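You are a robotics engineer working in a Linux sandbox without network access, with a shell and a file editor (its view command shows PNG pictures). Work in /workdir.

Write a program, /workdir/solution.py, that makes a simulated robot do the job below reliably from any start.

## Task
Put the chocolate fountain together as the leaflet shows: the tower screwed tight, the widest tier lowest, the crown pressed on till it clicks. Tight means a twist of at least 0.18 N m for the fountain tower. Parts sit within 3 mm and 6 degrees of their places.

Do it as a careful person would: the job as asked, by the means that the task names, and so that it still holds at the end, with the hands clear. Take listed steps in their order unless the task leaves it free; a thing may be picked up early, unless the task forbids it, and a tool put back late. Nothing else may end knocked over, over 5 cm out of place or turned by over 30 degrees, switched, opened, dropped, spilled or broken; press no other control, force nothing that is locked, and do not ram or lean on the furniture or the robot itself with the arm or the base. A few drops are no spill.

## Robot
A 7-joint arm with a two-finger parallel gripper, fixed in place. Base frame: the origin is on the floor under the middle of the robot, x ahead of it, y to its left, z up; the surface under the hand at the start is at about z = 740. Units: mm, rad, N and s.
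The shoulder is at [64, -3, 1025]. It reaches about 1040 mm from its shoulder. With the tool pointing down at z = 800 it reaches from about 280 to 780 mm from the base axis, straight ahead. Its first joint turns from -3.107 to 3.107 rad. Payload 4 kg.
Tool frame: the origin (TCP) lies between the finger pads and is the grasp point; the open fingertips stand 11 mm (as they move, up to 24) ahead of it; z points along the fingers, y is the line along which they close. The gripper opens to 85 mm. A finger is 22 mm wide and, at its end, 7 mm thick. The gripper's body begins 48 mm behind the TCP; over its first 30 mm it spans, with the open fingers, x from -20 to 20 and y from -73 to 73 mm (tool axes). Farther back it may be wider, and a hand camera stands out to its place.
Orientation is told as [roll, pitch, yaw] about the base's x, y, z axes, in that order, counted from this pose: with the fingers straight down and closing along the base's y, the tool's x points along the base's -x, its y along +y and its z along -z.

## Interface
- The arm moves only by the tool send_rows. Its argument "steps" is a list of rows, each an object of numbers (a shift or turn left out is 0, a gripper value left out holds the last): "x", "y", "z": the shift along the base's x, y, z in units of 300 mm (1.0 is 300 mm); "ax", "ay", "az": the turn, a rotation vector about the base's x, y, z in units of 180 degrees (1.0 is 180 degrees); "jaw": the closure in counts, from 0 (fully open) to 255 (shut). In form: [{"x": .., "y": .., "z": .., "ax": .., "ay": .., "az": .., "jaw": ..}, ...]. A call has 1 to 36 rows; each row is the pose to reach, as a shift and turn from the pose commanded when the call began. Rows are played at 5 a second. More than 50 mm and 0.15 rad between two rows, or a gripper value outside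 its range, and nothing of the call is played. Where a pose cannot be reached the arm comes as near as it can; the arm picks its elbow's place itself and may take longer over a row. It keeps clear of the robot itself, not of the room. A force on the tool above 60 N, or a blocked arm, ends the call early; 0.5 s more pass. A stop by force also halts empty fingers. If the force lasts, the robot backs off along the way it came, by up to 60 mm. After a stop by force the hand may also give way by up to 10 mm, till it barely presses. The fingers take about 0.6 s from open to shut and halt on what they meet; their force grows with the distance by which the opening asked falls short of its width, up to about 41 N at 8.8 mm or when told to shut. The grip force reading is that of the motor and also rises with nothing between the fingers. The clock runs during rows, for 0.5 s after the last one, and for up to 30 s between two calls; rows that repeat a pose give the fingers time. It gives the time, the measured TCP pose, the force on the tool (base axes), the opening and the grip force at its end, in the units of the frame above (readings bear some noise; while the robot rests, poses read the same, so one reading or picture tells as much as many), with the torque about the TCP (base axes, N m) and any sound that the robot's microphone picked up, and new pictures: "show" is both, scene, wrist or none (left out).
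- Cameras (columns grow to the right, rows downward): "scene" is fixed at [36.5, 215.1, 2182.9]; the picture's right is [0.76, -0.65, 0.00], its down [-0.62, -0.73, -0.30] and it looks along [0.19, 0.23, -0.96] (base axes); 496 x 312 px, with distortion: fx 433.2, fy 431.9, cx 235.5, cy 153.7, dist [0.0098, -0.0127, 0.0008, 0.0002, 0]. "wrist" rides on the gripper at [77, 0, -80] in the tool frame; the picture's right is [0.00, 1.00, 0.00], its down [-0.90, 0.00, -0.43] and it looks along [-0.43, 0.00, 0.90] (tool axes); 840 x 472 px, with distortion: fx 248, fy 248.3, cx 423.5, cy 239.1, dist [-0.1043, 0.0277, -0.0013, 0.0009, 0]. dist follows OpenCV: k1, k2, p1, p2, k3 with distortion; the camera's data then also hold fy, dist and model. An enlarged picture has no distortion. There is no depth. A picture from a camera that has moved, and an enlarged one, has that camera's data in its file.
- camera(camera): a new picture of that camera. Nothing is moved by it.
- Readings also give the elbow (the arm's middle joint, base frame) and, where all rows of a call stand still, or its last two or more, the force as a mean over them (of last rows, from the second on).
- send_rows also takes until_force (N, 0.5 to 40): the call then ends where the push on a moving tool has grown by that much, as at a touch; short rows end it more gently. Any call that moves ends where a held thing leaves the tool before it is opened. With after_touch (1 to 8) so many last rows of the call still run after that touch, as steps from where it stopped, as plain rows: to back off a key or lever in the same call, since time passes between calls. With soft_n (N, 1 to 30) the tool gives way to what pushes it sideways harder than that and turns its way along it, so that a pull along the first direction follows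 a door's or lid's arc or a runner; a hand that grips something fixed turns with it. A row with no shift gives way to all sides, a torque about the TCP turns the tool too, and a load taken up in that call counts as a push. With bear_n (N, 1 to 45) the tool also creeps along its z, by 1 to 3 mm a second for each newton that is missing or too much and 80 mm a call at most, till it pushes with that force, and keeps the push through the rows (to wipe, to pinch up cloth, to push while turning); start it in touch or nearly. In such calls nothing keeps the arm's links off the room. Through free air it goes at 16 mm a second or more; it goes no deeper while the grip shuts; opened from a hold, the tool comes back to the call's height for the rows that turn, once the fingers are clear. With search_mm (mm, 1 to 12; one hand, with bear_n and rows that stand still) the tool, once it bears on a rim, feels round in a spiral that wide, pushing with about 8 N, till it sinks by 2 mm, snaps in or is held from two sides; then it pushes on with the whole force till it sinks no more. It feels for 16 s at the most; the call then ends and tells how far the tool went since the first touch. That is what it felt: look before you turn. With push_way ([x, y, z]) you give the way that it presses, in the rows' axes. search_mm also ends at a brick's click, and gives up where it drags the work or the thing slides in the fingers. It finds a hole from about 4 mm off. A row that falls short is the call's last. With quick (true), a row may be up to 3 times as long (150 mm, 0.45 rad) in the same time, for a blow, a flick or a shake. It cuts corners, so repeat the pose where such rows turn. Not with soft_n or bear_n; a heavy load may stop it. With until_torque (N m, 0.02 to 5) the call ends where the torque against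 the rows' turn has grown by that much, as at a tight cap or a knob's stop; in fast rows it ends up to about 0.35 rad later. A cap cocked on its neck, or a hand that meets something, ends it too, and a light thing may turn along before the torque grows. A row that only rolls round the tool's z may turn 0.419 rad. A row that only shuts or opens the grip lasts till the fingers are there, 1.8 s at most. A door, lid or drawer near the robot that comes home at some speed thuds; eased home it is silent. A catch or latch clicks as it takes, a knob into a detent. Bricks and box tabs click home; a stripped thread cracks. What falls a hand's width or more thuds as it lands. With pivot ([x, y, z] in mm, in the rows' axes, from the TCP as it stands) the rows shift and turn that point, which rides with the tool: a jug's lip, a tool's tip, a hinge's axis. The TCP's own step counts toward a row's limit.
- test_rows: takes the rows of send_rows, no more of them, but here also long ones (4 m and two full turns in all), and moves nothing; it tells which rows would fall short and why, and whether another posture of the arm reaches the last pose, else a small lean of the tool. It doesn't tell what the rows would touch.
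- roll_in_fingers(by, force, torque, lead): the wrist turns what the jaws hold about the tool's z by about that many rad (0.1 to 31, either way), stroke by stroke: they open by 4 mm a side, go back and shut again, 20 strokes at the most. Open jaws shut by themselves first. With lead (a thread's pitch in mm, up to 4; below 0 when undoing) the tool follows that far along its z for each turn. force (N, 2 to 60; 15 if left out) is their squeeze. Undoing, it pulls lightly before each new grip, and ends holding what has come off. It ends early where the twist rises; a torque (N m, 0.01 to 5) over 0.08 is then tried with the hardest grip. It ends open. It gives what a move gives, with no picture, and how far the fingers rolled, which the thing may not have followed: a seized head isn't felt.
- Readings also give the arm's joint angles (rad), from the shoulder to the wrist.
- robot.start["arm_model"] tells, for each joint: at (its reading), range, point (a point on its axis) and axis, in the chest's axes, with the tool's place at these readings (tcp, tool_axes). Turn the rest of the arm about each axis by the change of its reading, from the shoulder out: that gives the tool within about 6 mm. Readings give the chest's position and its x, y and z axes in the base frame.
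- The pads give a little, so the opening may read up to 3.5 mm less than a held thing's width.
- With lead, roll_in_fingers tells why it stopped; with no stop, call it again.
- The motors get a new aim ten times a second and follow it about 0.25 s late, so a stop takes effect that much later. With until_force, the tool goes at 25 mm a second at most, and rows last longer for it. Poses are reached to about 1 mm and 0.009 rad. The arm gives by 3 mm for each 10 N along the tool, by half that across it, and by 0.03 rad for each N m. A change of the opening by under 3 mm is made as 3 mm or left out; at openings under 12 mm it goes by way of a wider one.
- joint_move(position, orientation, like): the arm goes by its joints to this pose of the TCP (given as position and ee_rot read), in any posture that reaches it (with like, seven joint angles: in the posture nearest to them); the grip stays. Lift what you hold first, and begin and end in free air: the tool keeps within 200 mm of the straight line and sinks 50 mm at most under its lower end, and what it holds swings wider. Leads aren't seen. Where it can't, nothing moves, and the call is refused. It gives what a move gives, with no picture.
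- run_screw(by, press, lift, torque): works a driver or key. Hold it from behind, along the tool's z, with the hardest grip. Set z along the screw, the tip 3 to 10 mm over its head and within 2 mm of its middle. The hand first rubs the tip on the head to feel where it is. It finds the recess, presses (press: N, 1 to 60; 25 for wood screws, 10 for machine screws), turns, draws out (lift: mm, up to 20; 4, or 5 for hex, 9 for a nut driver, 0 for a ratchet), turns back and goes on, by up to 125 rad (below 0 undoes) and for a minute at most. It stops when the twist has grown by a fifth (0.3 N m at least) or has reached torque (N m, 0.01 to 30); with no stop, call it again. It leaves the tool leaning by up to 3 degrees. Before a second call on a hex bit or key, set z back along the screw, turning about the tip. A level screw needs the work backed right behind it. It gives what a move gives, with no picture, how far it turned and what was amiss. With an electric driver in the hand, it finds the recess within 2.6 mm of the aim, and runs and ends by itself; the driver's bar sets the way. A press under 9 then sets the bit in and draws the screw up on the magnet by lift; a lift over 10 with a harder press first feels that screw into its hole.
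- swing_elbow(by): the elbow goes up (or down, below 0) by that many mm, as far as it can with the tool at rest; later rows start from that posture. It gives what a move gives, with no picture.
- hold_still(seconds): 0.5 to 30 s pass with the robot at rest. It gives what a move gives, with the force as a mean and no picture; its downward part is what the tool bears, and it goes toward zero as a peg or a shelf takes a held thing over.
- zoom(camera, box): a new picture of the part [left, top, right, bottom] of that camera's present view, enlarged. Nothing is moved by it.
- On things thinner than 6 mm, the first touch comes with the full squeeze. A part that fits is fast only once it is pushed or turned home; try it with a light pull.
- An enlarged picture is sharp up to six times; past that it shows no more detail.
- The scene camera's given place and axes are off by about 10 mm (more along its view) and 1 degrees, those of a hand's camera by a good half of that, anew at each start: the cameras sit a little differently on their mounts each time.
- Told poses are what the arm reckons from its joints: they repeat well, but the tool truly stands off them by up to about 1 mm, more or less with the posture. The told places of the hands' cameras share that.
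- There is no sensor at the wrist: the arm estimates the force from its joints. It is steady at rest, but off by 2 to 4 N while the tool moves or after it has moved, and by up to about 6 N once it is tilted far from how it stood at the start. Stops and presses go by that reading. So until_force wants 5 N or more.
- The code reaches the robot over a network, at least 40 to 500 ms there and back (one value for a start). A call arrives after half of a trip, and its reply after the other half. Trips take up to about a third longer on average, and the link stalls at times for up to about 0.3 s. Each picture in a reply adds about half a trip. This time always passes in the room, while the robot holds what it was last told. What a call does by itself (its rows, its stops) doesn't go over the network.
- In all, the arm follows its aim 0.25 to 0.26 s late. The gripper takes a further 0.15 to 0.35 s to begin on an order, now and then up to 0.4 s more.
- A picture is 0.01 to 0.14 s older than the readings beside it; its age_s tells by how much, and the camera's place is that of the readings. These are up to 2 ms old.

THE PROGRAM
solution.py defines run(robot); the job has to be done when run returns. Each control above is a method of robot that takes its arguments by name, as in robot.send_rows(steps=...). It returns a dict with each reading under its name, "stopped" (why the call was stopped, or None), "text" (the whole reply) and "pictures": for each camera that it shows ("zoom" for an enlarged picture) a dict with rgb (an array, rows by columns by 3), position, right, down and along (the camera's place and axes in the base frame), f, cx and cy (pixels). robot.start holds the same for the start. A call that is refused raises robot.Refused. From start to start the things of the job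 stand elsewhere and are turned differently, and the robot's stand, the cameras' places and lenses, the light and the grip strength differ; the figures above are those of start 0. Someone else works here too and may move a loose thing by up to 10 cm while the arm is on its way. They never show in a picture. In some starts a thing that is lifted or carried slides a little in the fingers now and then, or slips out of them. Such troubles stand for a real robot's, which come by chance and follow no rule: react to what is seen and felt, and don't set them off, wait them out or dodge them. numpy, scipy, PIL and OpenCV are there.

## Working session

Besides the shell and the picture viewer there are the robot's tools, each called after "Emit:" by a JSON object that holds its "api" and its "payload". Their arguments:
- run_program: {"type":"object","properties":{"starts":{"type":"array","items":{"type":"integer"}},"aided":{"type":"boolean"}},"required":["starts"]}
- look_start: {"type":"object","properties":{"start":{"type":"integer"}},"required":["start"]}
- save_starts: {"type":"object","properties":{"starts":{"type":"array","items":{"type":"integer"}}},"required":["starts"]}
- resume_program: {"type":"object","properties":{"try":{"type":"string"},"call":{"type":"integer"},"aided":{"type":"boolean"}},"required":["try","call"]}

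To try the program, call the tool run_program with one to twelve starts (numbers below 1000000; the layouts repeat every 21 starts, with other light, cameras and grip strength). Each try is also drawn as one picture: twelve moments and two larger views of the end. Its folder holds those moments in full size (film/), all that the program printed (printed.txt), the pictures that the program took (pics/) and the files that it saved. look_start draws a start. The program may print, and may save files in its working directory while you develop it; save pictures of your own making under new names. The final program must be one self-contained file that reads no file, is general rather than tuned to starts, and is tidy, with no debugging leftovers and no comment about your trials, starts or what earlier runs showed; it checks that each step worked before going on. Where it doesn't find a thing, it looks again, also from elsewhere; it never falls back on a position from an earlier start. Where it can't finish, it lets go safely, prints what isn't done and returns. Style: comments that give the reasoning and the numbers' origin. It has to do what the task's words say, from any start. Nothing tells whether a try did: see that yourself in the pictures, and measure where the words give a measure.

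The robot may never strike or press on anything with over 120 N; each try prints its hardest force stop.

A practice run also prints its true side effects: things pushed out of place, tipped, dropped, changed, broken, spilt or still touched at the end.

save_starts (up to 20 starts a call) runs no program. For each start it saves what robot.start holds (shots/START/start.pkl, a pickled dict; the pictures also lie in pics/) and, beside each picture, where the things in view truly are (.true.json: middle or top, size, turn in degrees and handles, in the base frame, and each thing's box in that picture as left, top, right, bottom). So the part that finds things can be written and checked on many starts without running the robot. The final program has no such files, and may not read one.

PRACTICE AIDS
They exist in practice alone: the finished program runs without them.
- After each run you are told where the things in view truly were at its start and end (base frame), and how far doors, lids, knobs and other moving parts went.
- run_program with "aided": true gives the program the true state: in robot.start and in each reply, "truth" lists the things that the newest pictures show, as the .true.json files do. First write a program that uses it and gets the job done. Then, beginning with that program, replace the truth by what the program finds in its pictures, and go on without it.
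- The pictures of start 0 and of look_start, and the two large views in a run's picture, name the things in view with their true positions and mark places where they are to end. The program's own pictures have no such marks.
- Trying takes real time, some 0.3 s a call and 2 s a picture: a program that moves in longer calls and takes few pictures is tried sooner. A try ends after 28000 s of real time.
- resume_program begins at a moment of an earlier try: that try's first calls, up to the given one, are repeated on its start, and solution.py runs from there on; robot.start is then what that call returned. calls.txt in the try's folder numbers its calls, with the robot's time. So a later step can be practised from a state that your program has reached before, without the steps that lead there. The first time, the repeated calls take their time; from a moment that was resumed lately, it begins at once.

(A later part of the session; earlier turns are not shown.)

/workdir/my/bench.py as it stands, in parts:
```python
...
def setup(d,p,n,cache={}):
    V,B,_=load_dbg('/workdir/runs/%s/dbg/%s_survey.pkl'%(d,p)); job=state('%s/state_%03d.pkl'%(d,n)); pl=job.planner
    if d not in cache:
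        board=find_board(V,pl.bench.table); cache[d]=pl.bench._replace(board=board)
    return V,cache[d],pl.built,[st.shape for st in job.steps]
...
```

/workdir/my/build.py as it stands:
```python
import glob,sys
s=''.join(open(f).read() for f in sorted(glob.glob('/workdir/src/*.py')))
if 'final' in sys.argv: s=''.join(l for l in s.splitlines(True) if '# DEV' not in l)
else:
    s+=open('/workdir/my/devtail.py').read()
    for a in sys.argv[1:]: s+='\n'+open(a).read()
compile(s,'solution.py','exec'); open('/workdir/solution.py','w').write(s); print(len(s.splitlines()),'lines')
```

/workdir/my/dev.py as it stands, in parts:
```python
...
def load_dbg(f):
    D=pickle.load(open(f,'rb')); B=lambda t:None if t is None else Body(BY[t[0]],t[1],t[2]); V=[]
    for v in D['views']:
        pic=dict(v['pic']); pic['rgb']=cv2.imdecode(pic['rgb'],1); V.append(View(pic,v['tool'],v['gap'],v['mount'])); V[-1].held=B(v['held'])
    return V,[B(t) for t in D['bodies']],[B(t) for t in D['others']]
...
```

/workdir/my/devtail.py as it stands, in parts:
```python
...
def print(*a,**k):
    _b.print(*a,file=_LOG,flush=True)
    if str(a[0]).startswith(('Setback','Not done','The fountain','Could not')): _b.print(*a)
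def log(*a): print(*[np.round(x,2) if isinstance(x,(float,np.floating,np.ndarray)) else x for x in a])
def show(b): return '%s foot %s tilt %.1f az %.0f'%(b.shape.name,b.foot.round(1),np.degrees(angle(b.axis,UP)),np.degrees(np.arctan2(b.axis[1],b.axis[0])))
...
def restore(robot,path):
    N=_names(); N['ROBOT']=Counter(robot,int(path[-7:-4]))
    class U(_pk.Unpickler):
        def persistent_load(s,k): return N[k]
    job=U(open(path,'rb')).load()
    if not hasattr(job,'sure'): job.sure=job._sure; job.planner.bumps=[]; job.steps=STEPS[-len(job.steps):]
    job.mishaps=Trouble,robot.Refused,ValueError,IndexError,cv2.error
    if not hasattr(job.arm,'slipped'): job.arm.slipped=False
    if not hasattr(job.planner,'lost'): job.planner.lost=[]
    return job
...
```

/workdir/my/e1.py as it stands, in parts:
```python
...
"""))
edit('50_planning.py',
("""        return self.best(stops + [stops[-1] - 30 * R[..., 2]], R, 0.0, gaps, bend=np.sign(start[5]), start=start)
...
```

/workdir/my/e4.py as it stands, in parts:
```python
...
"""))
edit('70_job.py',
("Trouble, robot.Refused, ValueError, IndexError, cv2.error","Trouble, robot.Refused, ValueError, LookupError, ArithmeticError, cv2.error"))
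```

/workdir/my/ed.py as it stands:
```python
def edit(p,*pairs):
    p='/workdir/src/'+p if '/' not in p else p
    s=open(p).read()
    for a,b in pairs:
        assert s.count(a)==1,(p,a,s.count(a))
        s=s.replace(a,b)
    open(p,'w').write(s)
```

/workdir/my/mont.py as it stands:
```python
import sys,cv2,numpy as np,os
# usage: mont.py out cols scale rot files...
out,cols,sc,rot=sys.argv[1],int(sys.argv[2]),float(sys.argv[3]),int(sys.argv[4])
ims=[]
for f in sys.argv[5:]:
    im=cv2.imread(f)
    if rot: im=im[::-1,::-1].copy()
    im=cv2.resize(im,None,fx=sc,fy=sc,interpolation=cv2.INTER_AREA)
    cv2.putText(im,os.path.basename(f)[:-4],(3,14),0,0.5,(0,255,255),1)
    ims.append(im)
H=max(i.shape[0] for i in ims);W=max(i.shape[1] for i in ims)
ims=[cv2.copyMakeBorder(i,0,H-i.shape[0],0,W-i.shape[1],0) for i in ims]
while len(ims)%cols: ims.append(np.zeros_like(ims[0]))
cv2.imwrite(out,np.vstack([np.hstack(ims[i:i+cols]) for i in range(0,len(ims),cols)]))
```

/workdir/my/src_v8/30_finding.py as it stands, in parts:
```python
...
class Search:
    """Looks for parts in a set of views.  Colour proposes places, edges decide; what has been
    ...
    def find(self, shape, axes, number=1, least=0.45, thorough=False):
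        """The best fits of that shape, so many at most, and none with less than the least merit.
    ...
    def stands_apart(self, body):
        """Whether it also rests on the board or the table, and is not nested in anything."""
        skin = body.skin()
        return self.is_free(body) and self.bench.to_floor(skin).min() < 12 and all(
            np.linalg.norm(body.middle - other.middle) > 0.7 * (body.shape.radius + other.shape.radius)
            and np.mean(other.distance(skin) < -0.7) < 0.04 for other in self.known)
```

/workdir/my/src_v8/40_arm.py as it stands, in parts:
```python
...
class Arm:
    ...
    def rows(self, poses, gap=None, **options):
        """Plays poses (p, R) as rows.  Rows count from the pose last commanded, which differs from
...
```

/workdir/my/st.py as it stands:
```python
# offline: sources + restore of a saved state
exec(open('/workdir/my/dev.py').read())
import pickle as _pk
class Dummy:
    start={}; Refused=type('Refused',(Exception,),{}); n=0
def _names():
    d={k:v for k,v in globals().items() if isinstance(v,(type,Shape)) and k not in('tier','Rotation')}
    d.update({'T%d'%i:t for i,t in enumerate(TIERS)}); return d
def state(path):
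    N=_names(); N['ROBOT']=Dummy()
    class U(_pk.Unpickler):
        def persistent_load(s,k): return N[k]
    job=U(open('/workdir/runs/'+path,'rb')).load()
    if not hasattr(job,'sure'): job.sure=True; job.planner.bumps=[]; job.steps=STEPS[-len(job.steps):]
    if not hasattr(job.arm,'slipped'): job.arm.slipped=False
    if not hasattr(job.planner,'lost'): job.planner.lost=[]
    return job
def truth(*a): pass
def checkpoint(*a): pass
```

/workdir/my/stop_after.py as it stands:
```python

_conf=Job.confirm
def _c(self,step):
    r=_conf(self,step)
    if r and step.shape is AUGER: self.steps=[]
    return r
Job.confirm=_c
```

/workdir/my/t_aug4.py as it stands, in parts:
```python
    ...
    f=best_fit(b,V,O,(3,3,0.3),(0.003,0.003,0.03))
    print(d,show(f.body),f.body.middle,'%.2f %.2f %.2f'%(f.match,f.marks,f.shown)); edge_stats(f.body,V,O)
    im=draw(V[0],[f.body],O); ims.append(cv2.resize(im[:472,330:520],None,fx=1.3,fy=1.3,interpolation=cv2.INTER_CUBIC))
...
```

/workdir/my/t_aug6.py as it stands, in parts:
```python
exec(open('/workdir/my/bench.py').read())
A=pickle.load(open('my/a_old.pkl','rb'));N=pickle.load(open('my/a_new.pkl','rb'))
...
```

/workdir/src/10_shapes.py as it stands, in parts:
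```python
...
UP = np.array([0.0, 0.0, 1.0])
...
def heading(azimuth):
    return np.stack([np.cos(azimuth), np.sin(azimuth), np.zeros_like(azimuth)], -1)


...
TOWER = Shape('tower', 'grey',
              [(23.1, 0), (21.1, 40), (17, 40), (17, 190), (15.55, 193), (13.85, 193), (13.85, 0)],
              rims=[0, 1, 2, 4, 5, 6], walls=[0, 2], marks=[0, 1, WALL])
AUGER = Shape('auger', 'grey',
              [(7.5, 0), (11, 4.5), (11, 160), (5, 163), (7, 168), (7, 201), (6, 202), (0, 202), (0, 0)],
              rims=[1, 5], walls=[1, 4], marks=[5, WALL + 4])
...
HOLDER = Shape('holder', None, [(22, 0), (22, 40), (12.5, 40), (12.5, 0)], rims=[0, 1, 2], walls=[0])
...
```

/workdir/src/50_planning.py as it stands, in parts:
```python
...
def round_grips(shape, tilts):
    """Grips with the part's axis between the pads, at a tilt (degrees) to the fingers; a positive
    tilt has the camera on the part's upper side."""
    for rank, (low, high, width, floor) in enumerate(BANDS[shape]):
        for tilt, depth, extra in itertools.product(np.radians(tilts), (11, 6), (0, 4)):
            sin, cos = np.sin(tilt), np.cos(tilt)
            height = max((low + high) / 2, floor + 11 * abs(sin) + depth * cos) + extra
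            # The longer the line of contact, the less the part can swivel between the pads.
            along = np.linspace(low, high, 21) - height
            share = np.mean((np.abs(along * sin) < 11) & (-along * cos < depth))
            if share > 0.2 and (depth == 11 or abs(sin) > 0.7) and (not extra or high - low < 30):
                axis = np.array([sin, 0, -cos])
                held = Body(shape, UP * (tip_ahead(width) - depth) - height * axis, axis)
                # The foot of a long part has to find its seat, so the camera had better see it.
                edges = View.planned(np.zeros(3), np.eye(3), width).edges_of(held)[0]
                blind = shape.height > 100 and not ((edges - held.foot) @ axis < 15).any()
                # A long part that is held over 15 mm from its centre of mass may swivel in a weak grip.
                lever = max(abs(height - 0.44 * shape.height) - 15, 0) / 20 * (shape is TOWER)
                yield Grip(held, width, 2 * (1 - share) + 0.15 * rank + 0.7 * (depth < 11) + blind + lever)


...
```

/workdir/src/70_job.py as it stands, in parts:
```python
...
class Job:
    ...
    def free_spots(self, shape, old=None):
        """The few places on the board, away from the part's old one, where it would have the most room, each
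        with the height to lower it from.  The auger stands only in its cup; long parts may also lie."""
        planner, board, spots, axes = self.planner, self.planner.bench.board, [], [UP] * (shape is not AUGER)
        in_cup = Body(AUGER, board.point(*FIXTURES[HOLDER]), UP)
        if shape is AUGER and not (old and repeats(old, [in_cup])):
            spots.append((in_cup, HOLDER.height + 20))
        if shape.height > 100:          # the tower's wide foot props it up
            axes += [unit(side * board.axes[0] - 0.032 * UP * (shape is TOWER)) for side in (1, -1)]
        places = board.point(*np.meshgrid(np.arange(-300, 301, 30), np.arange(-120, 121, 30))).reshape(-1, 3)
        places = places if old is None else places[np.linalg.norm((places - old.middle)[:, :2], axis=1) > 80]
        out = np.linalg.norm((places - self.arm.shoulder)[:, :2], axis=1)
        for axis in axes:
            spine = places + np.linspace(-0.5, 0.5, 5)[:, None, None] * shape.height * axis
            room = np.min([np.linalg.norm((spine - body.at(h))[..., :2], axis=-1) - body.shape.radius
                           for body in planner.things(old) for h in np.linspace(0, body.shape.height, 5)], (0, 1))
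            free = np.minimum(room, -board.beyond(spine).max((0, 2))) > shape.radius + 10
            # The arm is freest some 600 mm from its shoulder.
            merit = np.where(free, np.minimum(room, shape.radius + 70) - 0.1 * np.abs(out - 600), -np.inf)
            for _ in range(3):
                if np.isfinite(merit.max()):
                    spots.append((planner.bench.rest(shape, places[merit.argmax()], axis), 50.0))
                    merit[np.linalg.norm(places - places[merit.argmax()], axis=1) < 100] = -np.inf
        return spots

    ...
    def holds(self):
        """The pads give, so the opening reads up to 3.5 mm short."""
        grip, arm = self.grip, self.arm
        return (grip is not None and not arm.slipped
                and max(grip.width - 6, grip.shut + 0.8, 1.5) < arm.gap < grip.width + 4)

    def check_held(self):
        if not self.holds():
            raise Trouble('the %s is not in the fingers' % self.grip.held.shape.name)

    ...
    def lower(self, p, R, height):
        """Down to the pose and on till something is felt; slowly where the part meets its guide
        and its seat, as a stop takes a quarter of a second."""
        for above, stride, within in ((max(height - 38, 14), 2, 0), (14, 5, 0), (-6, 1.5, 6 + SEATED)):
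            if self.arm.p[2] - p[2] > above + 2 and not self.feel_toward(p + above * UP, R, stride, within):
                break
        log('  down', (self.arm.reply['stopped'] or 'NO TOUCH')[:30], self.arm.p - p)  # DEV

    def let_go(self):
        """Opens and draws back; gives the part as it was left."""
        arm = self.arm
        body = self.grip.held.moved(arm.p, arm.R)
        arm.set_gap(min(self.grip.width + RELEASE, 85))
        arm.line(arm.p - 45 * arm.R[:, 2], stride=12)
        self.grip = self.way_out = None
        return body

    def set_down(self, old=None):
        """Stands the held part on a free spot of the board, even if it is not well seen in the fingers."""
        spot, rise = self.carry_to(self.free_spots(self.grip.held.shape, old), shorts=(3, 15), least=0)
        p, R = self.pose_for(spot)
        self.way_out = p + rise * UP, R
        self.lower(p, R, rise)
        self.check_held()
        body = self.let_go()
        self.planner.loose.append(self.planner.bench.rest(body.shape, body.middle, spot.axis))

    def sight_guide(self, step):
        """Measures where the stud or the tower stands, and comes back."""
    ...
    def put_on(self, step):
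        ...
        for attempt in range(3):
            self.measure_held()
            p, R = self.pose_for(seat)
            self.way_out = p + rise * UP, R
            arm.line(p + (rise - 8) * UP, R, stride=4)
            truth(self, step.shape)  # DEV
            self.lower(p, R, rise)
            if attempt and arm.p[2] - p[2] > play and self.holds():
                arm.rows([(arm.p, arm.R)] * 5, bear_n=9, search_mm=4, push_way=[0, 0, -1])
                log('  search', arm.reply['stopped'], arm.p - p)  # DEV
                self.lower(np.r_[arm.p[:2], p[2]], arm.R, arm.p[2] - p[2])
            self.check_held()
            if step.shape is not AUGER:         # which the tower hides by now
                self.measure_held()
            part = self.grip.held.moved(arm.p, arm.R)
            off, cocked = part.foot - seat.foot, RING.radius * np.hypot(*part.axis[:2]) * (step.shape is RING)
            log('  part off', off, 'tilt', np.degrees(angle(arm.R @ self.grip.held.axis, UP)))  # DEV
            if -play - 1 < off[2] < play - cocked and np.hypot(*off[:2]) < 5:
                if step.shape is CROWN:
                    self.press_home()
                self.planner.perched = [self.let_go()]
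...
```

```bash
cd /workdir; (python3 my/t_aug3.py A 043_start84 043_start85 043_start90 046_start84 046_start90 > my/oA.txt 2>&1 & python3 my/t_aug3.py A 046_start94 046_start95 046_start96 046_start97 > my/oB.txt 2>&1; wait); cat my/oA.txt my/oB.txt; grep -h "found tower" runs/042_*/log.txt runs/038_*/log.txt | awk '{print $7,$9,$12}' | tr '\n' ';'
```

```text
043_start84 036 [378. 422. 763.] (90, -77.0) | E [ 0. -0.  6.]  tilt 92.0 az -167 m 0.86 k 0.96 merit 0.86 next 0.65
043_start85 038 [415. 426. 763.] (90, -11.0) | E [-32. -54.   5.] 7] tilt 86.9 az 75 m 0.39 k 0.50 merit 0.39 next 0.52
043_start85 040 [415. 426. 763.] (90, -11.0) | E [-2. -7.  7.]  tilt 86.0 az -101 m 0.65 k 0.68 merit 0.65 next 0.55
043_start90 051 [431. 441. 763.] (90, 104.0) | E [ 0. -1.  5.]  tilt 90.1 az -166 m 0.81 k 0.93 merit 0.81 next 0.63
046_start84 032 [468. 448. 763.] (90, 141.0) | E [-1. -0.  3.]  tilt 92.6 az -129 m 0.79 k 0.90 merit 0.79 next 0.57
046_start84 034 [468. 448. 763.] (90, 141.0) | E [-1. -0.  4.]  tilt 92.9 az -129 m 0.79 k 0.89 merit 0.79 next 0.58
046_start90 032 [472. 403. 763.] (90, -28.0) | E [-1. -1.  6.]  tilt 92.5 az -118 m 0.80 k 0.99 merit 0.80 next 0.62
046_start94 032 [444. 382. 763.] (90, -17.0) | E [-0. -1.  2.]  tilt 89.4 az -107 m 0.84 k 0.97 merit 0.84 next 0.67
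046_start95 032 [460. 264. 763.] (90, -79.0) | E [ 1. -1.  7.]  tilt 92.1 az -169 m 0.77 k 0.88 merit 0.77 next 0.64
046_start95 048 [677. 218. 779.] (76, 44.0) | E [ 26. -49. -13.] ] tilt 90.2 az 121 m 0.38 k 0.57 merit 0.38 next 0.46
046_start96 032 [435. 451. 763.] (90, 25.0) | E [-1. -0.  0.] ] tilt 90.2 az 115 m 0.78 k 0.94 merit 0.78 next 0.56
046_start97 036 [382. 255. 763.] (90, -108.0) | E [-1. -0.  6.] ] tilt 95.0 az 162 m 0.84 k 0.88 merit 0.84 next 0.66
046_start97 038 [382. 255. 763.] (90, -108.0) | E [-1. -0.  2.] ] tilt 92.1 az 162 m 0.82 k 0.87 merit 0.82 next 0.63
774.9] 91.7 0.82;tilt az ;tilt az ;tilt az ;] 0.1 0.76;tilt az ;tilt az ;tilt az ;tilt az ;] 86.0 0.86;tilt az ;] 90.0 0.79;tilt az ;tilt az ;tilt az ;tilt az ;tilt az ;tilt az ;774.9] 91.5 0.78;tilt az ;tilt az ;tilt az ;tilt az ;tilt az ;tilt az ;tilt az ;
```

```bash
cd /workdir; cat > my/t_aug7.py <<'EOF'
exec(open('/workdir/my/bench.py').read())
d,p,n='043_start85','038',233
V,B,_=load_dbg('/workdir/runs/%s/dbg/%s_survey.pkl'%(d,p)); pl=state('%s/state_%03d.pkl'%(d,n)).planner
known=[b for b in B if b.shape is not AUGER]
S=Search(V,pl.bench,known); T=np.array([415,426,763.])
fn=S.fits_near
def f2(bodies,reach):
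    F=fn(bodies,reach); print('from',bodies[0].middle-T,'az %.0f'%np.degrees(np.arctan2(*bodies[0].axis[1::-1])),len(bodies),'reach %.0f'%reach)
    for f in F: print('    ',f.body.middle-T,show(f.body)[-18:],'%.2f %.2f'%(f.match,f.marks),S.stands_apart(f.body))
    return F
S.fits_near=f2
S.find(AUGER,[UP,*heading(np.arange(24)*np.pi/24)],1,0.3)
EOF
python3 my/t_aug7.py
```

```text
from [-2.33 -8.49  5.91] az 78 18 reach 20
     [-17.31   1.2    3.62] 7] tilt 87.2 az 79 0.36 0.36 True
     [-15.47   9.93   2.36]  tilt 89.7 az -101 0.38 0.21 True
from [ -7.29 -33.24   5.91] az 78 18 reach 20
     [-24.76 -26.8    4.79] ] tilt 94.4 az -98 0.35 0.26 True
     [-27.4  -25.11   3.85]  tilt 95.4 az -101 0.36 0.14 True
from [2.63 6.35 5.91] az 78 18 reach 20
     [-13.06   4.57  -1.08] 9] tilt 92.3 az 79 0.35 0.33 True
     [-15.53   9.87   2.32]  tilt 89.6 az -101 0.38 0.18 True
from [-17.2  -62.94   5.91] az 71 18 reach 20
     [-15.69 -67.56   1.41]  tilt 87.7 az -102 0.55 0.07 True
     [-31.63 -54.05   4.97] 6] tilt 86.9 az 75 0.39 0.50 True
from [-22.16 -77.78   5.91] az 71 18 reach 20
     [-29.68 -63.     1.55]  tilt 91.9 az -101 0.41 0.41 False
     [-37.62 -65.02   0.7 ]  tilt 91.5 az -106 0.35 0.13 True
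from [-12.25 -48.09   5.91] az 71 18 reach 20
     [-31.23 -43.42   0.69] 4] tilt 91.6 az 70 0.38 0.54 True
     [-31.55 -39.83   3.  ] 8] tilt 87.1 az 75 0.33 0.36 True
from [ -27.12 -102.53    5.91] az 71 18 reach 20
     [-18.87 -91.55   0.97]  tilt 91.6 az -101 0.48 0.48 False
     [-19.38 -94.14   3.93]  tilt 98.4 az -100 0.50 0.59 False
from [112.94  16.2   90.  ] az 0 1 reach 20
     [111.31  13.95  90.32] .4] tilt 1.9 az 31 0.28 0.26 False
from [-15.69 -67.56   5.82] az -106 9 reach 70
     [-14.08 -65.89  -0.6 ] ] tilt 93.7 az -97 0.47 0.29 True
     [-15.69 -67.57   1.39]  tilt 87.7 az -102 0.56 0.07 True
from [-15.69 -67.56   5.92] az 74 9 reach 70
     [-17.68   1.72   0.87] 3] tilt 92.0 az 73 0.38 0.41 True
     [-13.68   5.83   2.07] 8] tilt 87.6 az 82 0.29 0.33 True
```

```bash
cd /workdir; sed -i 's/np.pi\/24)\],1,0.3)/np.pi\/24)],1,0.45,True)/' my/t_aug3.py; time (python3 my/t_aug3.py A 043_start85 > my/oA.txt 2>&1 & python3 my/t_aug3.py A 046_start95 > my/oB.txt 2>&1; wait); cat my/oA.txt my/oB.txt; python3 my/mont.py my/m.png 2 0.8 0 runs/046_start95/dbg/048_survey[0-3].jpg
```

```text
  rummage auger 2115091
043_start85 038 [415. 426. 763.] (90, -11.0) | E [-2. -1.  0.]  tilt 89.8 az -101 m 0.80 k 0.86 merit 0.80 next 0.60
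043_start85 040 [415. 426. 763.] (90, -11.0) | E [-2. -7.  7.]  tilt 86.0 az -101 m 0.65 k 0.68 merit 0.65 next 0.55
046_start95 032 [460. 264. 763.] (90, -79.0) | E [ 1. -1.  7.]  tilt 92.1 az -169 m 0.77 k 0.88 merit 0.77 next 0.64
  rummage auger 2126115
046_start95 048 none
real	0m51.698s
user	1m36.385s
sys	0m1.473s
```

View /workdir/my/m.png

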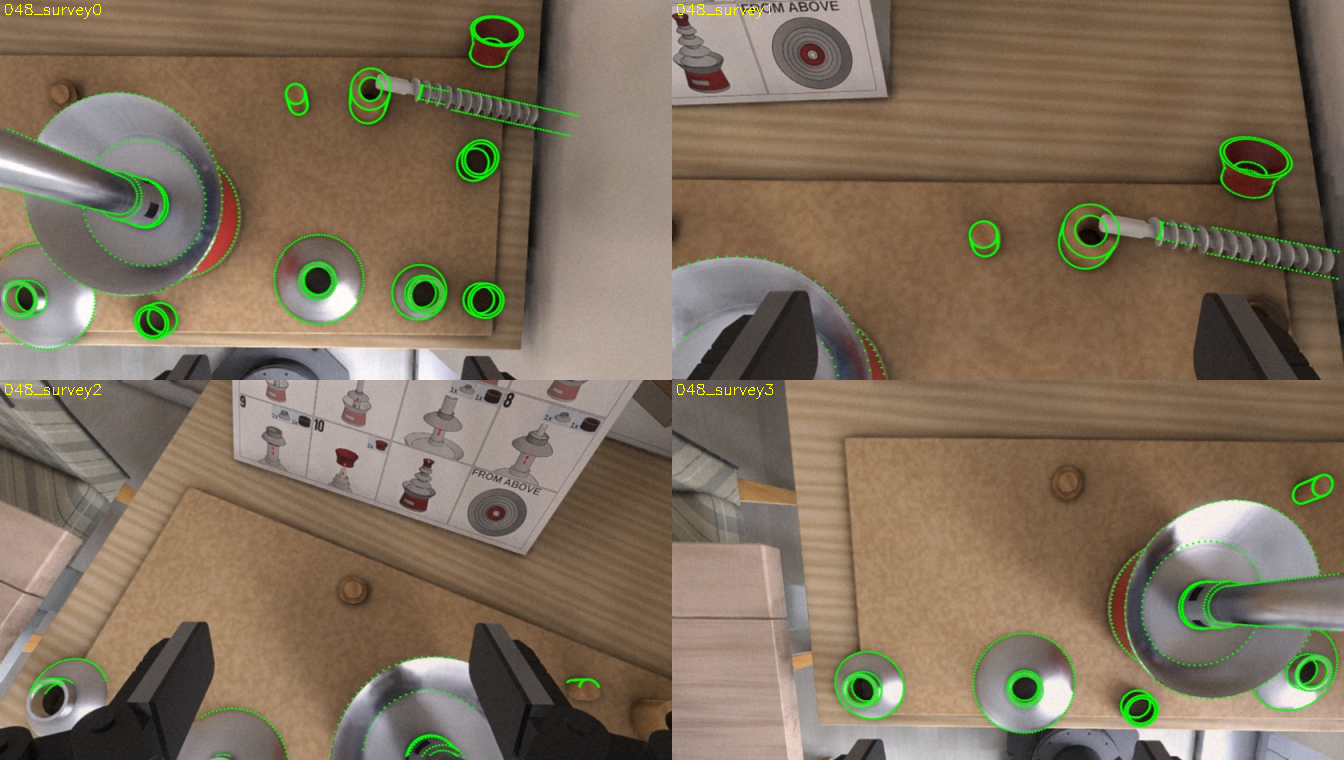

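```bash
cd /workdir/my; cat > e5.py <<'EOF'
from ed import edit
edit('50_planning.py',
("""                # A long part that is held over 15 mm from its centre of mass may swivel in a weak grip.
                lever = max(abs(height - 0.44 * shape.height) - 15, 0) / 20 * (shape is TOWER)
""","""                # A long part that is held over 15 mm from its centre of mass may swivel in a weak grip.
                lever = max(abs(height - 0.44 * shape.height) - 15, 0) / 20
                lever *= shape is TOWER or shape is AUGER and abs(sin) > 0.8
"""))
edit('70_job.py',
("""        with the height to lower it from.  The auger stands only in its cup; long parts may also lie.""",
 """        with the height to lower it from.  The auger stands safely only in its cup; long parts may also lie."""),
("""    def let_go(self):
""","""    def feel_in(self, p):
        \"\"\"The part has caught on a rim above the place p; it is felt into the hole and lowered further.\"\"\"
        arm = self.arm
        arm.rows([(arm.p, arm.R)] * 5, bear_n=9, search_mm=4, push_way=[0, 0, -1])
        log('  search', arm.reply['stopped'], arm.p - p)  # DEV
        self.lower(np.r_[arm.p[:2], p[2]], arm.R, arm.p[2] - p[2])

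    def let_go(self):
"""),
("""                arm.rows([(arm.p, arm.R)] * 5, bear_n=9, search_mm=4, push_way=[0, 0, -1])
                log('  search', arm.reply['stopped'], arm.p - p)  # DEV
                self.lower(np.r_[arm.p[:2], p[2]], arm.R, arm.p[2] - p[2])
            self.check_held()
""","""                self.feel_in(p)
            self.check_held()
"""),
("""        self.lower(p, R, rise)
        self.check_held()
        body = self.let_go()
""","""        self.lower(p, R, rise)
        if spot.shape is AUGER and self.arm.p[2] - p[2] > HOLDER.height - 8 and self.holds():
            self.feel_in(p)
        self.check_held()
        body = self.let_go()
"""))
EOF
python3 e5.py; cd ..; sed -i 's/IndexError,cv2.error/LookupError,ArithmeticError,cv2.error/' my/devtail.py; cat > my/cfg.py <<'EOF'
SALT=5; SPAN=(0.1,0.4); CHANCE={None:0.0,AUGER:1.0}
EOF
python3 my/build.py my/cfg.py my/drop.py my/stop_after.py
```

```text
2181 lines
```

Emit:
{"api": "run_program", "payload": {"starts": [84,95,97,98,99,100,101,102], "aided": true}}

```text
start 84: the program ran to its end; ended at 596 s after 247 calls; force stops 0; side effects: none; picture: runs/047_start84/film.png
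truly, at the start (base frame, mm): fountain motor middle [261.0, 524.0, 806.0], turned -45.0 degrees; fountain bowl middle [114.0, 788.0, 773.0], turned -45.0 degrees; sealing ring middle [263.0, 719.0, 763.0], turned -45.0 degrees; spiral auger middle [523.0, 456.0, 853.0], turned -45.0 degrees; widest tier middle [85.0, 596.0, 770.0], turned -45.0 degrees; spacer sleeve middle [226.0, 380.0, 763.0], turned 138.0 degrees; wide tier middle [329.0, 345.0, 769.0], turned -45.0 degrees; spacer sleeve middle [611.0, 320.0, 763.0], turned -144.0 degrees; narrow tier middle [-34.0, 688.0, 768.0], turned -45.0 degrees; spacer sleeve middle [543.0, 357.0, 763.0], turned -42.0 degrees; narrowest tier middle [411.0, 243.0, 767.0], turned -45.0 degrees; fountain tower middle [429.0, 514.0, 772.0], turned -118.0 degrees; fountain crown middle [496.0, 197.0, 766.0], turned -34.0 degrees; fountain board middle [275.0, 539.0, 766.0], turned -45.0 degrees
truly, at the end (base frame, mm): fountain motor middle [261.0, 524.0, 806.0], turned -45.0 degrees; fountain bowl middle [260.0, 524.0, 858.0], turned -16.0 degrees; sealing ring middle [261.0, 524.0, 844.0], turned -54.0 degrees; spiral auger middle [262.0, 525.0, 961.0], turned -86.0 degrees; widest tier middle [85.0, 596.0, 770.0], turned -45.0 degrees; spacer sleeve middle [226.0, 380.0, 763.0], turned 138.0 degrees; wide tier middle [328.0, 344.0, 769.0], turned -44.0 degrees; spacer sleeve middle [611.0, 320.0, 763.0], turned -144.0 degrees; narrow tier middle [-34.0, 688.0, 768.0], turned -45.0 degrees; spacer sleeve middle [543.0, 357.0, 763.0], turned -42.0 degrees; narrowest tier middle [411.0, 243.0, 767.0], turned -45.0 degrees; fountain tower middle [261.0, 524.0, 943.0], turned -15.0 degrees; fountain crown middle [496.0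, 197.0, 766.0], turned -34.0 degrees; fountain board middle [275.0, 539.0, 766.0], turned -45.0 degrees
Setback: practice drop of the auger.
The fountain is together.

start 95: the program ran to its end; ended at 526 s after 209 calls; force stops 0; side effects: none; picture: runs/047_start95/film.png
truly, at the start (base frame, mm): fountain motor middle [346.0, 365.0, 806.0], turned -45.0 degrees; fountain bowl middle [201.0, 630.0, 773.0], turned -45.0 degrees; sealing ring middle [349.0, 560.0, 763.0], turned -45.0 degrees; spiral auger middle [608.0, 295.0, 853.0], turned -45.0 degrees; widest tier middle [143.0, 419.0, 770.0], turned 48.0 degrees; spacer sleeve middle [652.0, 154.0, 763.0], turned 123.0 degrees; wide tier middle [414.0, 185.0, 769.0], turned -45.0 degrees; spacer sleeve middle [232.0, 291.0, 763.0], turned 152.0 degrees; narrow tier middle [-7.0, 563.0, 768.0], turned -73.0 degrees; spacer sleeve middle [543.0, 23.0, 763.0], turned -103.0 degrees; narrowest tier middle [495.0, 83.0, 767.0], turned -45.0 degrees; fountain tower middle [422.0, 501.0, 772.0], turned 116.0 degrees; fountain crown middle [754.0, 239.0, 763.0], turned 31.0 degrees
truly, at the end (base frame, mm): fountain motor middle [346.0, 365.0, 806.0], turned -46.0 degrees; fountain bowl middle [346.0, 365.0, 858.0], turned -77.0 degrees; sealing ring middle [345.0, 365.0, 844.0], turned -77.0 degrees; spiral auger middle [345.0, 363.0, 961.0], turned 62.0 degrees; widest tier middle [143.0, 419.0, 770.0], turned 48.0 degrees; spacer sleeve middle [652.0, 154.0, 763.0], turned 123.0 degrees; wide tier middle [414.0, 185.0, 769.0], turned -45.0 degrees; spacer sleeve middle [232.0, 291.0, 763.0], turned 152.0 degrees; narrow tier middle [-7.0, 563.0, 768.0], turned -73.0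 degrees; spacer sleeve middle [543.0, 23.0, 763.0], turned -103.0 degrees; narrowest tier middle [495.0, 83.0, 767.0], turned -45.0 degrees; fountain tower middle [346.0, 365.0, 943.0], turned -74.0 degrees; fountain crown middle [754.0, 240.0, 763.0], turned 31.0 degrees; fountain board middle [360.0, 379.0, 766.0], turned -45.0 degrees
Setback: practice drop of the auger.
The fountain is together.

start 97: the program ran to its end; ended at 2181 s after 573 calls; force stops 0; side effects: none; picture: runs/047_start97/film.png
truly, at the start (base frame, mm): fountain motor middle [314.0, 392.0, 806.0], turned 46.0 degrees; fountain bowl middle [126.0, 632.0, 773.0], turned -43.0 degrees; sealing ring middle [276.0, 565.0, 763.0], turned -43.0 degrees; spiral auger middle [542.0, 307.0, 853.0], turned -43.0 degrees; widest tier middle [102.0, 439.0, 770.0], turned -43.0 degrees; spacer sleeve middle [516.0, 260.0, 763.0], turned 136.0 degrees; wide tier middle [287.0, 204.0, 769.0], turned -126.0 degrees; spacer sleeve middle [501.0, 29.0, 763.0], turned -149.0 degrees; narrow tier middle [-66.0, 523.0, 768.0], turned 52.0 degrees; spacer sleeve middle [437.0, 302.0, 763.0], turned -26.0 degrees; narrowest tier middle [434.0, 92.0, 767.0], turned -43.0 degrees; fountain tower middle [625.0, 253.0, 769.0], turned 132.0 degrees; fountain crown middle [593.0, 109.0, 763.0], turned -92.0 degrees; fountain board middle [292.0, 385.0, 766.0], turned -43.0 degrees
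truly, at the end (base frame, mm): fountain motor middle [314.0, 392.0, 806.0], turned 46.0 degrees; fountain bowl middle [314.0, 393.0, 858.0], turned -47.0 degrees; sealing ring middle [314.0, 392.0, 844.0], turned -55.0 degrees; spiral auger middle [747.0, 538.0, 751.0], turned 68.0 degrees; widest tier middle [102.0, 439.0, 770.0], turned -43.0 degrees; spacer sleeve middle [516.0, 260.0, 763.0], turned 136.0 degrees; wide tier middle [287.0, 204.0, 769.0], turned -126.0 degrees; spacer sleeve middle [501.0, 29.0, 763.0], turned -149.0 degrees; narrow tier middle [-66.0, 523.0, 768.0], turned 52.0 degrees; spacer sleeve middle [437.0, 302.0, 763.0], turned -26.0 degrees; narrowest tier middle [434.0, 92.0, 767.0], turned -43.0 degrees; fountain tower middle [314.0, 392.0, 943.0], turned 160.0 degrees; fountain crown middle [594.0, 109.0, 763.0], turned -92.0 degrees; fountain board middle [292.0, 385.0, 766.0], turned -43.0 degrees
Setback: practice drop of the auger.
Setback: the auger is not to be seen.
Setback: the auger is not to be seen.
Setback: the auger is not to be seen.
Setback: there is no room to grip the auger.
Setback: the auger is not to be seen.
Setback: the auger is not to be seen.
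Setback: the auger is not to be seen.
Setback: the auger is not to be seen.
Setback: the auger is not to be seen.
Setback: the auger is not to be seen.
Setback: the auger is not to be seen.
Not done: auger, widest tier, spacer sleeve, wide tier, spacer sleeve, narrow tier, spacer sleeve, narrowest tier, crown

start 98: the program ran to its end; ended at 594 s after 242 calls; force stops 0; side effects: none; picture: runs/047_start98/film.png
truly, at the start (base frame, mm): fountain motor middle [183.0, 463.0, 806.0], turned -45.0 degrees; fountain bowl middle [38.0, 728.0, 773.0], turned -45.0 degrees; sealing ring middle [187.0, 658.0, 763.0], turned -45.0 degrees; spiral auger middle [445.0, 393.0, 853.0], turned -45.0 degrees; widest tier middle [9.0, 536.0, 770.0], turned -45.0 degrees; spacer sleeve middle [272.0, 563.0, 763.0], turned 106.0 degrees; wide tier middle [251.0, 283.0, 769.0], turned -45.0 degrees; spacer sleeve middle [144.0, 332.0, 763.0], turned -153.0 degrees; narrow tier middle [-189.0, 657.0, 764.0], turned -143.0 degrees; spacer sleeve middle [392.0, 120.0, 763.0], turned -84.0 degrees; narrowest tier middle [332.0, 181.0, 767.0], turned -45.0 degrees; fountain tower middle [481.0, 203.0, 770.0], turned -107.0 degrees; fountain crown middle [376.0, 409.0, 766.0], turned -52.0 degrees
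truly, at the end (base frame, mm): fountain motor middle [183.0, 463.0, 806.0], turned -45.0 degrees; fountain bowl middle [183.0, 464.0, 858.0], turned -15.0 degrees; sealing ring middle [183.0, 463.0, 844.0], turned -41.0 degrees; spiral auger middle [182.0, 465.0, 961.0], turned -68.0 degrees; widest tier middle [9.0, 536.0, 770.0], turned -45.0 degrees; spacer sleeve middle [272.0, 563.0, 763.0], turned 106.0 degrees; wide tier middle [251.0, 283.0, 769.0], turned -45.0 degrees; spacer sleeve middle [144.0, 332.0, 763.0], turned -153.0 degrees; narrow tier middle [-189.0, 657.0, 764.0], turned -143.0 degrees; spacer sleeve middle [392.0, 120.0, 763.0], turned -84.0 degrees; narrowest tier middle [332.0, 181.0, 767.0], turned -45.0 degrees; fountain tower middle [183.0, 463.0, 943.0], turned -46.0 degrees; fountain crown middle [371.0, 412.0, 766.0], turned -51.0 degrees; fountain board middle [198.0, 477.0, 766.0], turned -45.0 degrees
Setback: practice drop of the auger.
The fountain is together.

start 99: the program ran to its end; ended at 633 s after 276 calls; force stops 0; side effects: none; picture: runs/047_start99/film.png
truly, at the start (base frame, mm): fountain motor middle [342.0, 441.0, 806.0], turned -45.0 degrees; fountain bowl middle [199.0, 707.0, 773.0], turned -45.0 degrees; sealing ring middle [347.0, 636.0, 763.0], turned -45.0 degrees; spiral auger middle [603.0, 368.0, 853.0], turned -45.0 degrees; widest tier middle [168.0, 515.0, 770.0], turned -45.0 degrees; spacer sleeve middle [711.0, 363.0, 757.0], turned 87.0 degrees; wide tier middle [469.0, 326.0, 769.0], turned 162.0 degrees; spacer sleeve middle [586.0, 479.0, 759.0], turned 61.0 degrees; narrow tier middle [0.0, 609.0, 768.0], turned 97.0 degrees; spacer sleeve middle [642.0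, 425.0, 759.0], turned 125.0 degrees; narrowest tier middle [431.0, 174.0, 767.0], turned 149.0 degrees; fountain tower middle [691.0, 259.0, 769.0], turned -167.0 degrees; fountain crown middle [554.0, 92.0, 766.0], turned -131.0 degrees; fountain board middle [356.0, 455.0, 766.0], turned -45.0 degrees
truly, at the end (base frame, mm): fountain motor middle [342.0, 441.0, 806.0], turned -45.0 degrees; fountain bowl middle [341.0, 441.0, 858.0], turned -56.0 degrees; sealing ring middle [342.0, 441.0, 844.0], turned -53.0 degrees; spiral auger middle [342.0, 443.0, 961.0], turned -44.0 degrees; widest tier middle [168.0, 515.0, 770.0], turned -45.0 degrees; spacer sleeve middle [711.0, 363.0, 757.0], turned 88.0 degrees; wide tier middle [469.0, 326.0, 769.0], turned 162.0 degrees; spacer sleeve middle [621.0, 475.0, 751.0], turned 28.0 degrees; narrow tier middle [0.0, 609.0, 768.0], turned 97.0 degrees; spacer sleeve middle [642.0, 425.0, 758.0], turned 125.0 degrees; narrowest tier middle [431.0, 174.0, 767.0], turned 149.0 degrees; fountain tower middle [342.0, 441.0, 943.0], turned -83.0 degrees; fountain crown middle [554.0, 92.0, 766.0], turned -131.0 degrees; fountain board middle [356.0, 455.0, 766.0], turned -45.0 degrees
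Setback: practice drop of the auger.
Setback: the auger has moved.
The fountain is together.

start 100: the program ran to its end; ended at 538 s after 218 calls; force stops 0; side effects: none; picture: runs/047_start100/film.png
truly, at the start (base frame, mm): fountain motor middle [273.0, 522.0, 806.0], turned -45.0 degrees; fountain bowl middle [128.0, 787.0, 773.0], turned -45.0 degrees; sealing ring middle [276.0, 716.0, 763.0], turned -45.0 degrees; spiral auger middle [535.0, 451.0, 853.0], turned -45.0 degrees; widest tier middle [98.0, 595.0, 770.0], turned -45.0 degrees; spacer sleeve middle [617.0, 354.0, 763.0], turned 155.0 degrees; wide tier middle [431.0, 306.0, 769.0], turned 142.0 degrees; spacer sleeve middle [482.0, 412.0, 763.0], turned 149.0 degrees; narrow tier middle [-21.0, 688.0, 768.0], turned -45.0 degrees; spacer sleeve middle [522.0, 526.0, 763.0], turned -95.0 degrees; narrowest tier middle [550.0, 247.0, 767.0], turned 92.0 degrees; fountain tower middle [363.0, 663.0, 769.0], turned 93.0 degrees; fountain crown middle [418.0, 554.0, 766.0], turned -46.0 degrees; fountain board middle [287.0, 536.0, 766.0], turned -45.0 degrees
truly, at the end (base frame, mm): fountain motor middle [273.0, 522.0, 806.0], turned -46.0 degrees; fountain bowl middle [272.0, 521.0, 858.0], turned -48.0 degrees; sealing ring middle [273.0, 522.0, 844.0], turned -61.0 degrees; spiral auger middle [272.0, 523.0, 961.0], turned -65.0 degrees; widest tier middle [98.0, 595.0, 770.0], turned -45.0 degrees; spacer sleeve middle [617.0, 354.0, 763.0], turned 155.0 degrees; wide tier middle [431.0, 306.0, 769.0], turned 142.0 degrees; spacer sleeve middle [482.0, 412.0, 763.0], turned 149.0 degrees; narrow tier middle [-21.0, 688.0, 768.0], turned -45.0 degrees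; spacer sleeve middle [674.0, 590.0, 751.0], turned -10.0 degrees; narrowest tier middle [550.0, 247.0, 767.0], turned 92.0 degrees; fountain tower middle [273.0, 522.0, 943.0], turned -12.0 degrees; fountain crown middle [418.0, 554.0, 766.0], turned -46.0 degrees; fountain board middle [287.0, 536.0, 766.0], turned -45.0 degrees
Setback: practice drop of the auger.
The fountain is together.

start 101: the program ran to its end; ended at 698 s after 294 calls; force stops 0; side effects: none; picture: runs/047_start101/film.png
truly, at the start (base frame, mm): fountain motor middle [256.0, 491.0, 806.0], turned -6.0 degrees; fountain bowl middle [125.0, 794.0, 773.0], turned -46.0 degrees; sealing ring middle [272.0, 720.0, 763.0], turned -46.0 degrees; spiral auger middle [525.0, 450.0, 853.0], turned -46.0 degrees; widest tier middle [92.0, 602.0, 770.0], turned -46.0 degrees; spacer sleeve middle [491.0, 174.0, 759.0], turned -67.0 degrees; wide tier middle [338.0, 294.0, 769.0], turned -61.0 degrees; spacer sleeve middle [578.0, 500.0, 757.0], turned -135.0 degrees; narrow tier middle [-25.0, 698.0, 768.0], turned -46.0 degrees; spacer sleeve middle [505.0, 267.0, 763.0], turned 147.0 degrees; narrowest tier middle [665.0, 391.0, 764.0], turned -139.0 degrees; fountain tower middle [560.0, 357.0, 772.0], turned -33.0 degrees; fountain crown middle [352.0, 615.0, 766.0], turned -133.0 degrees
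truly, at the end (base frame, mm): fountain motor middle [256.0, 491.0, 806.0], turned -6.0 degrees; fountain bowl middle [256.0, 491.0, 858.0], turned -36.0 degrees; sealing ring middle [256.0, 491.0, 844.0], turned -58.0 degrees; spiral auger middle [255.0, 491.0, 961.0], turned -60.0 degrees; widest tier middle [92.0, 602.0, 770.0], turned -46.0 degrees; spacer sleeve middle [491.0, 174.0, 759.0], turned -67.0 degrees; wide tier middle [338.0, 294.0, 769.0], turned -61.0 degrees; spacer sleeve middle [579.0, 500.0, 757.0], turned -135.0 degrees; narrow tier middle [-25.0, 698.0, 768.0], turned -46.0 degrees; spacer sleeve middle [504.0, 262.0, 763.0], turned 149.0 degrees; narrowest tier middle [665.0, 391.0, 764.0], turned -138.0 degrees; fountain tower middle [256.0, 491.0, 943.0], turned 165.0 degrees; fountain crown middle [352.0, 615.0, 766.0], turned -133.0 degrees; fountain board middle [279.0, 540.0, 766.0], turned -46.0 degrees
Setback: the bowl lies askew in the fingers.
Setback: there is no clear way for the arm.
Setback: practice drop of the auger.
Setback: the auger has moved.
The fountain is together.

start 102: the program ran to its end; ended at 504 s after 219 calls; force stops 0; side effects: none; picture: runs/047_start102/film.png
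truly, at the start (base frame, mm): fountain motor middle [273.0, 522.0, 806.0], turned -45.0 degrees; fountain bowl middle [128.0, 787.0, 773.0], turned -45.0 degrees; sealing ring middle [276.0, 716.0, 763.0], turned -45.0 degrees; spiral auger middle [534.0, 451.0, 853.0], turned -45.0 degrees; widest tier middle [98.0, 595.0, 770.0], turned -45.0 degrees; spacer sleeve middle [423.0, 397.0, 763.0], turned -122.0 degrees; wide tier middle [340.0, 342.0, 769.0], turned -45.0 degrees; spacer sleeve middle [408.0, 602.0, 763.0], turned 149.0 degrees; narrow tier middle [-90.0, 741.0, 766.0], turned -47.0 degrees; spacer sleeve middle [450.0, 466.0, 763.0], turned 142.0 degrees; narrowest tier middle [391.0, 236.0, 767.0], turned -56.0 degrees; fountain tower middle [536.0, 212.0, 768.0], turned -67.0 degrees; fountain crown middle [619.0, 397.0, 766.0], turned -170.0 degrees; fountain board middle [287.0, 536.0, 766.0], turned -45.0 degrees
truly, at the end (base frame, mm): fountain motor middle [273.0, 522.0, 806.0], turned -45.0 degrees; fountain bowl middle [273.0, 521.0, 858.0], turned -27.0 degrees; sealing ring middle [272.0, 522.0, 844.0], turned -60.0 degrees; spiral auger middle [273.0, 523.0, 961.0], turned -62.0 degrees; widest tier middle [98.0, 595.0, 770.0], turned -45.0 degrees; spacer sleeve middle [423.0, 397.0, 763.0], turned -122.0 degrees; wide tier middle [340.0, 342.0, 769.0], turned -45.0 degrees; spacer sleeve middle [408.0, 602.0, 763.0], turned 149.0 degrees; narrow tier middle [-90.0, 742.0, 766.0], turned -47.0 degrees; spacer sleeve middle [439.0, 470.0, 763.0], turned 133.0 degrees; narrowest tier middle [391.0, 236.0, 767.0], turned -56.0 degrees; fountain tower middle [273.0, 522.0, 943.0], turned -94.0 degrees; fountain crown middle [619.0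, 397.0, 766.0], turned -170.0 degrees; fountain board middle [287.0, 536.0, 766.0], turned -45.0 degrees
Setback: practice drop of the auger.
The fountain is together.
```

```bash
cd /workdir; grep -B14 -A42 "bowl lies askew" runs/047_start101/log.txt | grep -v -E "TRUTH fountain motor|vantage" | cut -c1-160
```

```text
    [dbg 001 survey]
== checkpoint 40 bowl t=76 real 110
grip bowl True 1.69 tilt 0.0 [  0.   -54.03  86.07] open 22.0
  seen bowl foot [126.2 793.4 750.7] tilt 0.9 az -13 moved [ 3.39 -0.2  -1.44] 0.73 0.84 0.93
    [dbg 002 take]
  seen bowl foot [126.6 793.5 750.8] tilt 0.9 az -15 moved [0.33 0.03 0.08] 0.73 0.85 0.93
    [dbg 003 take]
  gap 4.1 30.2 [-1.0, 2.4, 0.1]
  lifted [ 4.4  -1.66 33.05]
  wider 0.23 0.15
  held [ 3.48 -0.31  2.17] [-1.04 -0.58  0.37] y -64.46 -0.56 0.23 0.46
    [dbg 004 held]
  touch stopped in row 11: the force on the tool [ 0.5  0.7 12.7] [-0.1, 1.9, -0.7] [-0.26, -0.08, 0.02]
  touch stopped in row 5: the force on the tool  [ 0.7  0.3 12.6] [0.0, 1.7, 0.0] [-0.3, -0.01, 0.05]
Setback: the bowl lies askew in the fingers.
  TRUTH fountain bowl [120.0, 797.0, 773.0] [752.0, 794.0] tilt 0 yaw -44.0
== checkpoint 54 bowl t=126 real 146
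stack 0.77 0.9 [ 0.26 -0.12 -0.62]
  found bowl foot [118.6 796.5 752.6] tilt 0.5 az 54 0.86
  found tower foot [446.2 315.5 775. ] tilt 92.0 az -14 0.73
missing []
    [dbg 005 survey]
== checkpoint 66 bowl t=145 real 169
grip bowl True 1.77 tilt 0.0 [  0.   -54.03  86.07] open 22.0
  seen bowl foot [121.7 796.4 750.8] tilt 0.9 az -23 moved [ 3.31 -0.39 -1.81] 0.76 0.92 0.93
    [dbg 006 take]
  seen bowl foot [121.7 796.5 750.8] tilt 0.9 az -24 moved [0.01 0.09 0.01] 0.75 0.89 0.93
    [dbg 007 take]
  gap 2.8 28.4 [-1.2, 2.0, 1.4]
  lifted [ 4.74 -1.58 31.34]
  held [ 2.87  0.38 -2.76] [ 0.77 -0.31  0.21] y -63.99 -0.53 0.6 0.65
    [dbg 008 held]
  route 1 [0.53 0.41 0.02 0.48 0.06 0.33 0.65]
  held [ 0.37  0.58 -0.19] [ 0.37 -0.4   0.26] y -63.3 -0.52 0.78 0.88
    [dbg 009 held]
  route 1 [0.27 0.15 0.04 0.42 0.14 0.33 0.37]
  guide [ 2.51  0.15 -0.61] 0.71 0.75
    [dbg 010 guide]
  held [ 0. -0. -0.] [ 0.  0. -0.] y -63.3 -0.52 0.76 0.86
    [dbg 011 held]
  touch stopped in row 14: the force on the tool [0.01 0.08 5.1 ] [0.7, 0.3, -1.2] [-0.22, -0.03, 0.0]
  down stopped in row 14: the force o [ 0.01  0.08 -0.9 ]
  held [ 0.1  -0.26 -0.62] [ 0.31 -0.04  0.03] y -63.46 -0.52 0.81 0.86
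    [dbg 012 held]
  part off [-0.22  0.07 -0.4 ] tilt 0.74
  on stack [-0.74  0.2  -0.94] 0.94 0.76 0.88 0.72
    [dbg 013 check]
== checkpoint 94 sealing ring t=202 real 213
grip sealing ring True 1.15 tilt 15.0 [-2.71  0.   20.18] open 66
  seen sealing ring foot [273.  721.2 760.3] tilt 1.2 az 134 moved [2.19 1.88 1.46] 0.95 0.94 0.89
    [dbg 014 take]
  seen sealing ring foot [272.8 721.4 760.2] tilt 0.9 az 122 moved [-0.11  0.12 -0.08] 0.95 0.94 0.88
    [dbg 015 take]
  gap 48.0 11.7 [-0.6, -0.1, 0.3]
```

```bash
cd /workdir && python3 my/build.py final && python3 my/lint.py; wc -l solution.py; awk 'length>120' solution.py | wc -l; grep -n "DEV\|truth\|open(" solution.py | head
```

```text
2032 lines
undefined set()
2032 solution.py
0
```

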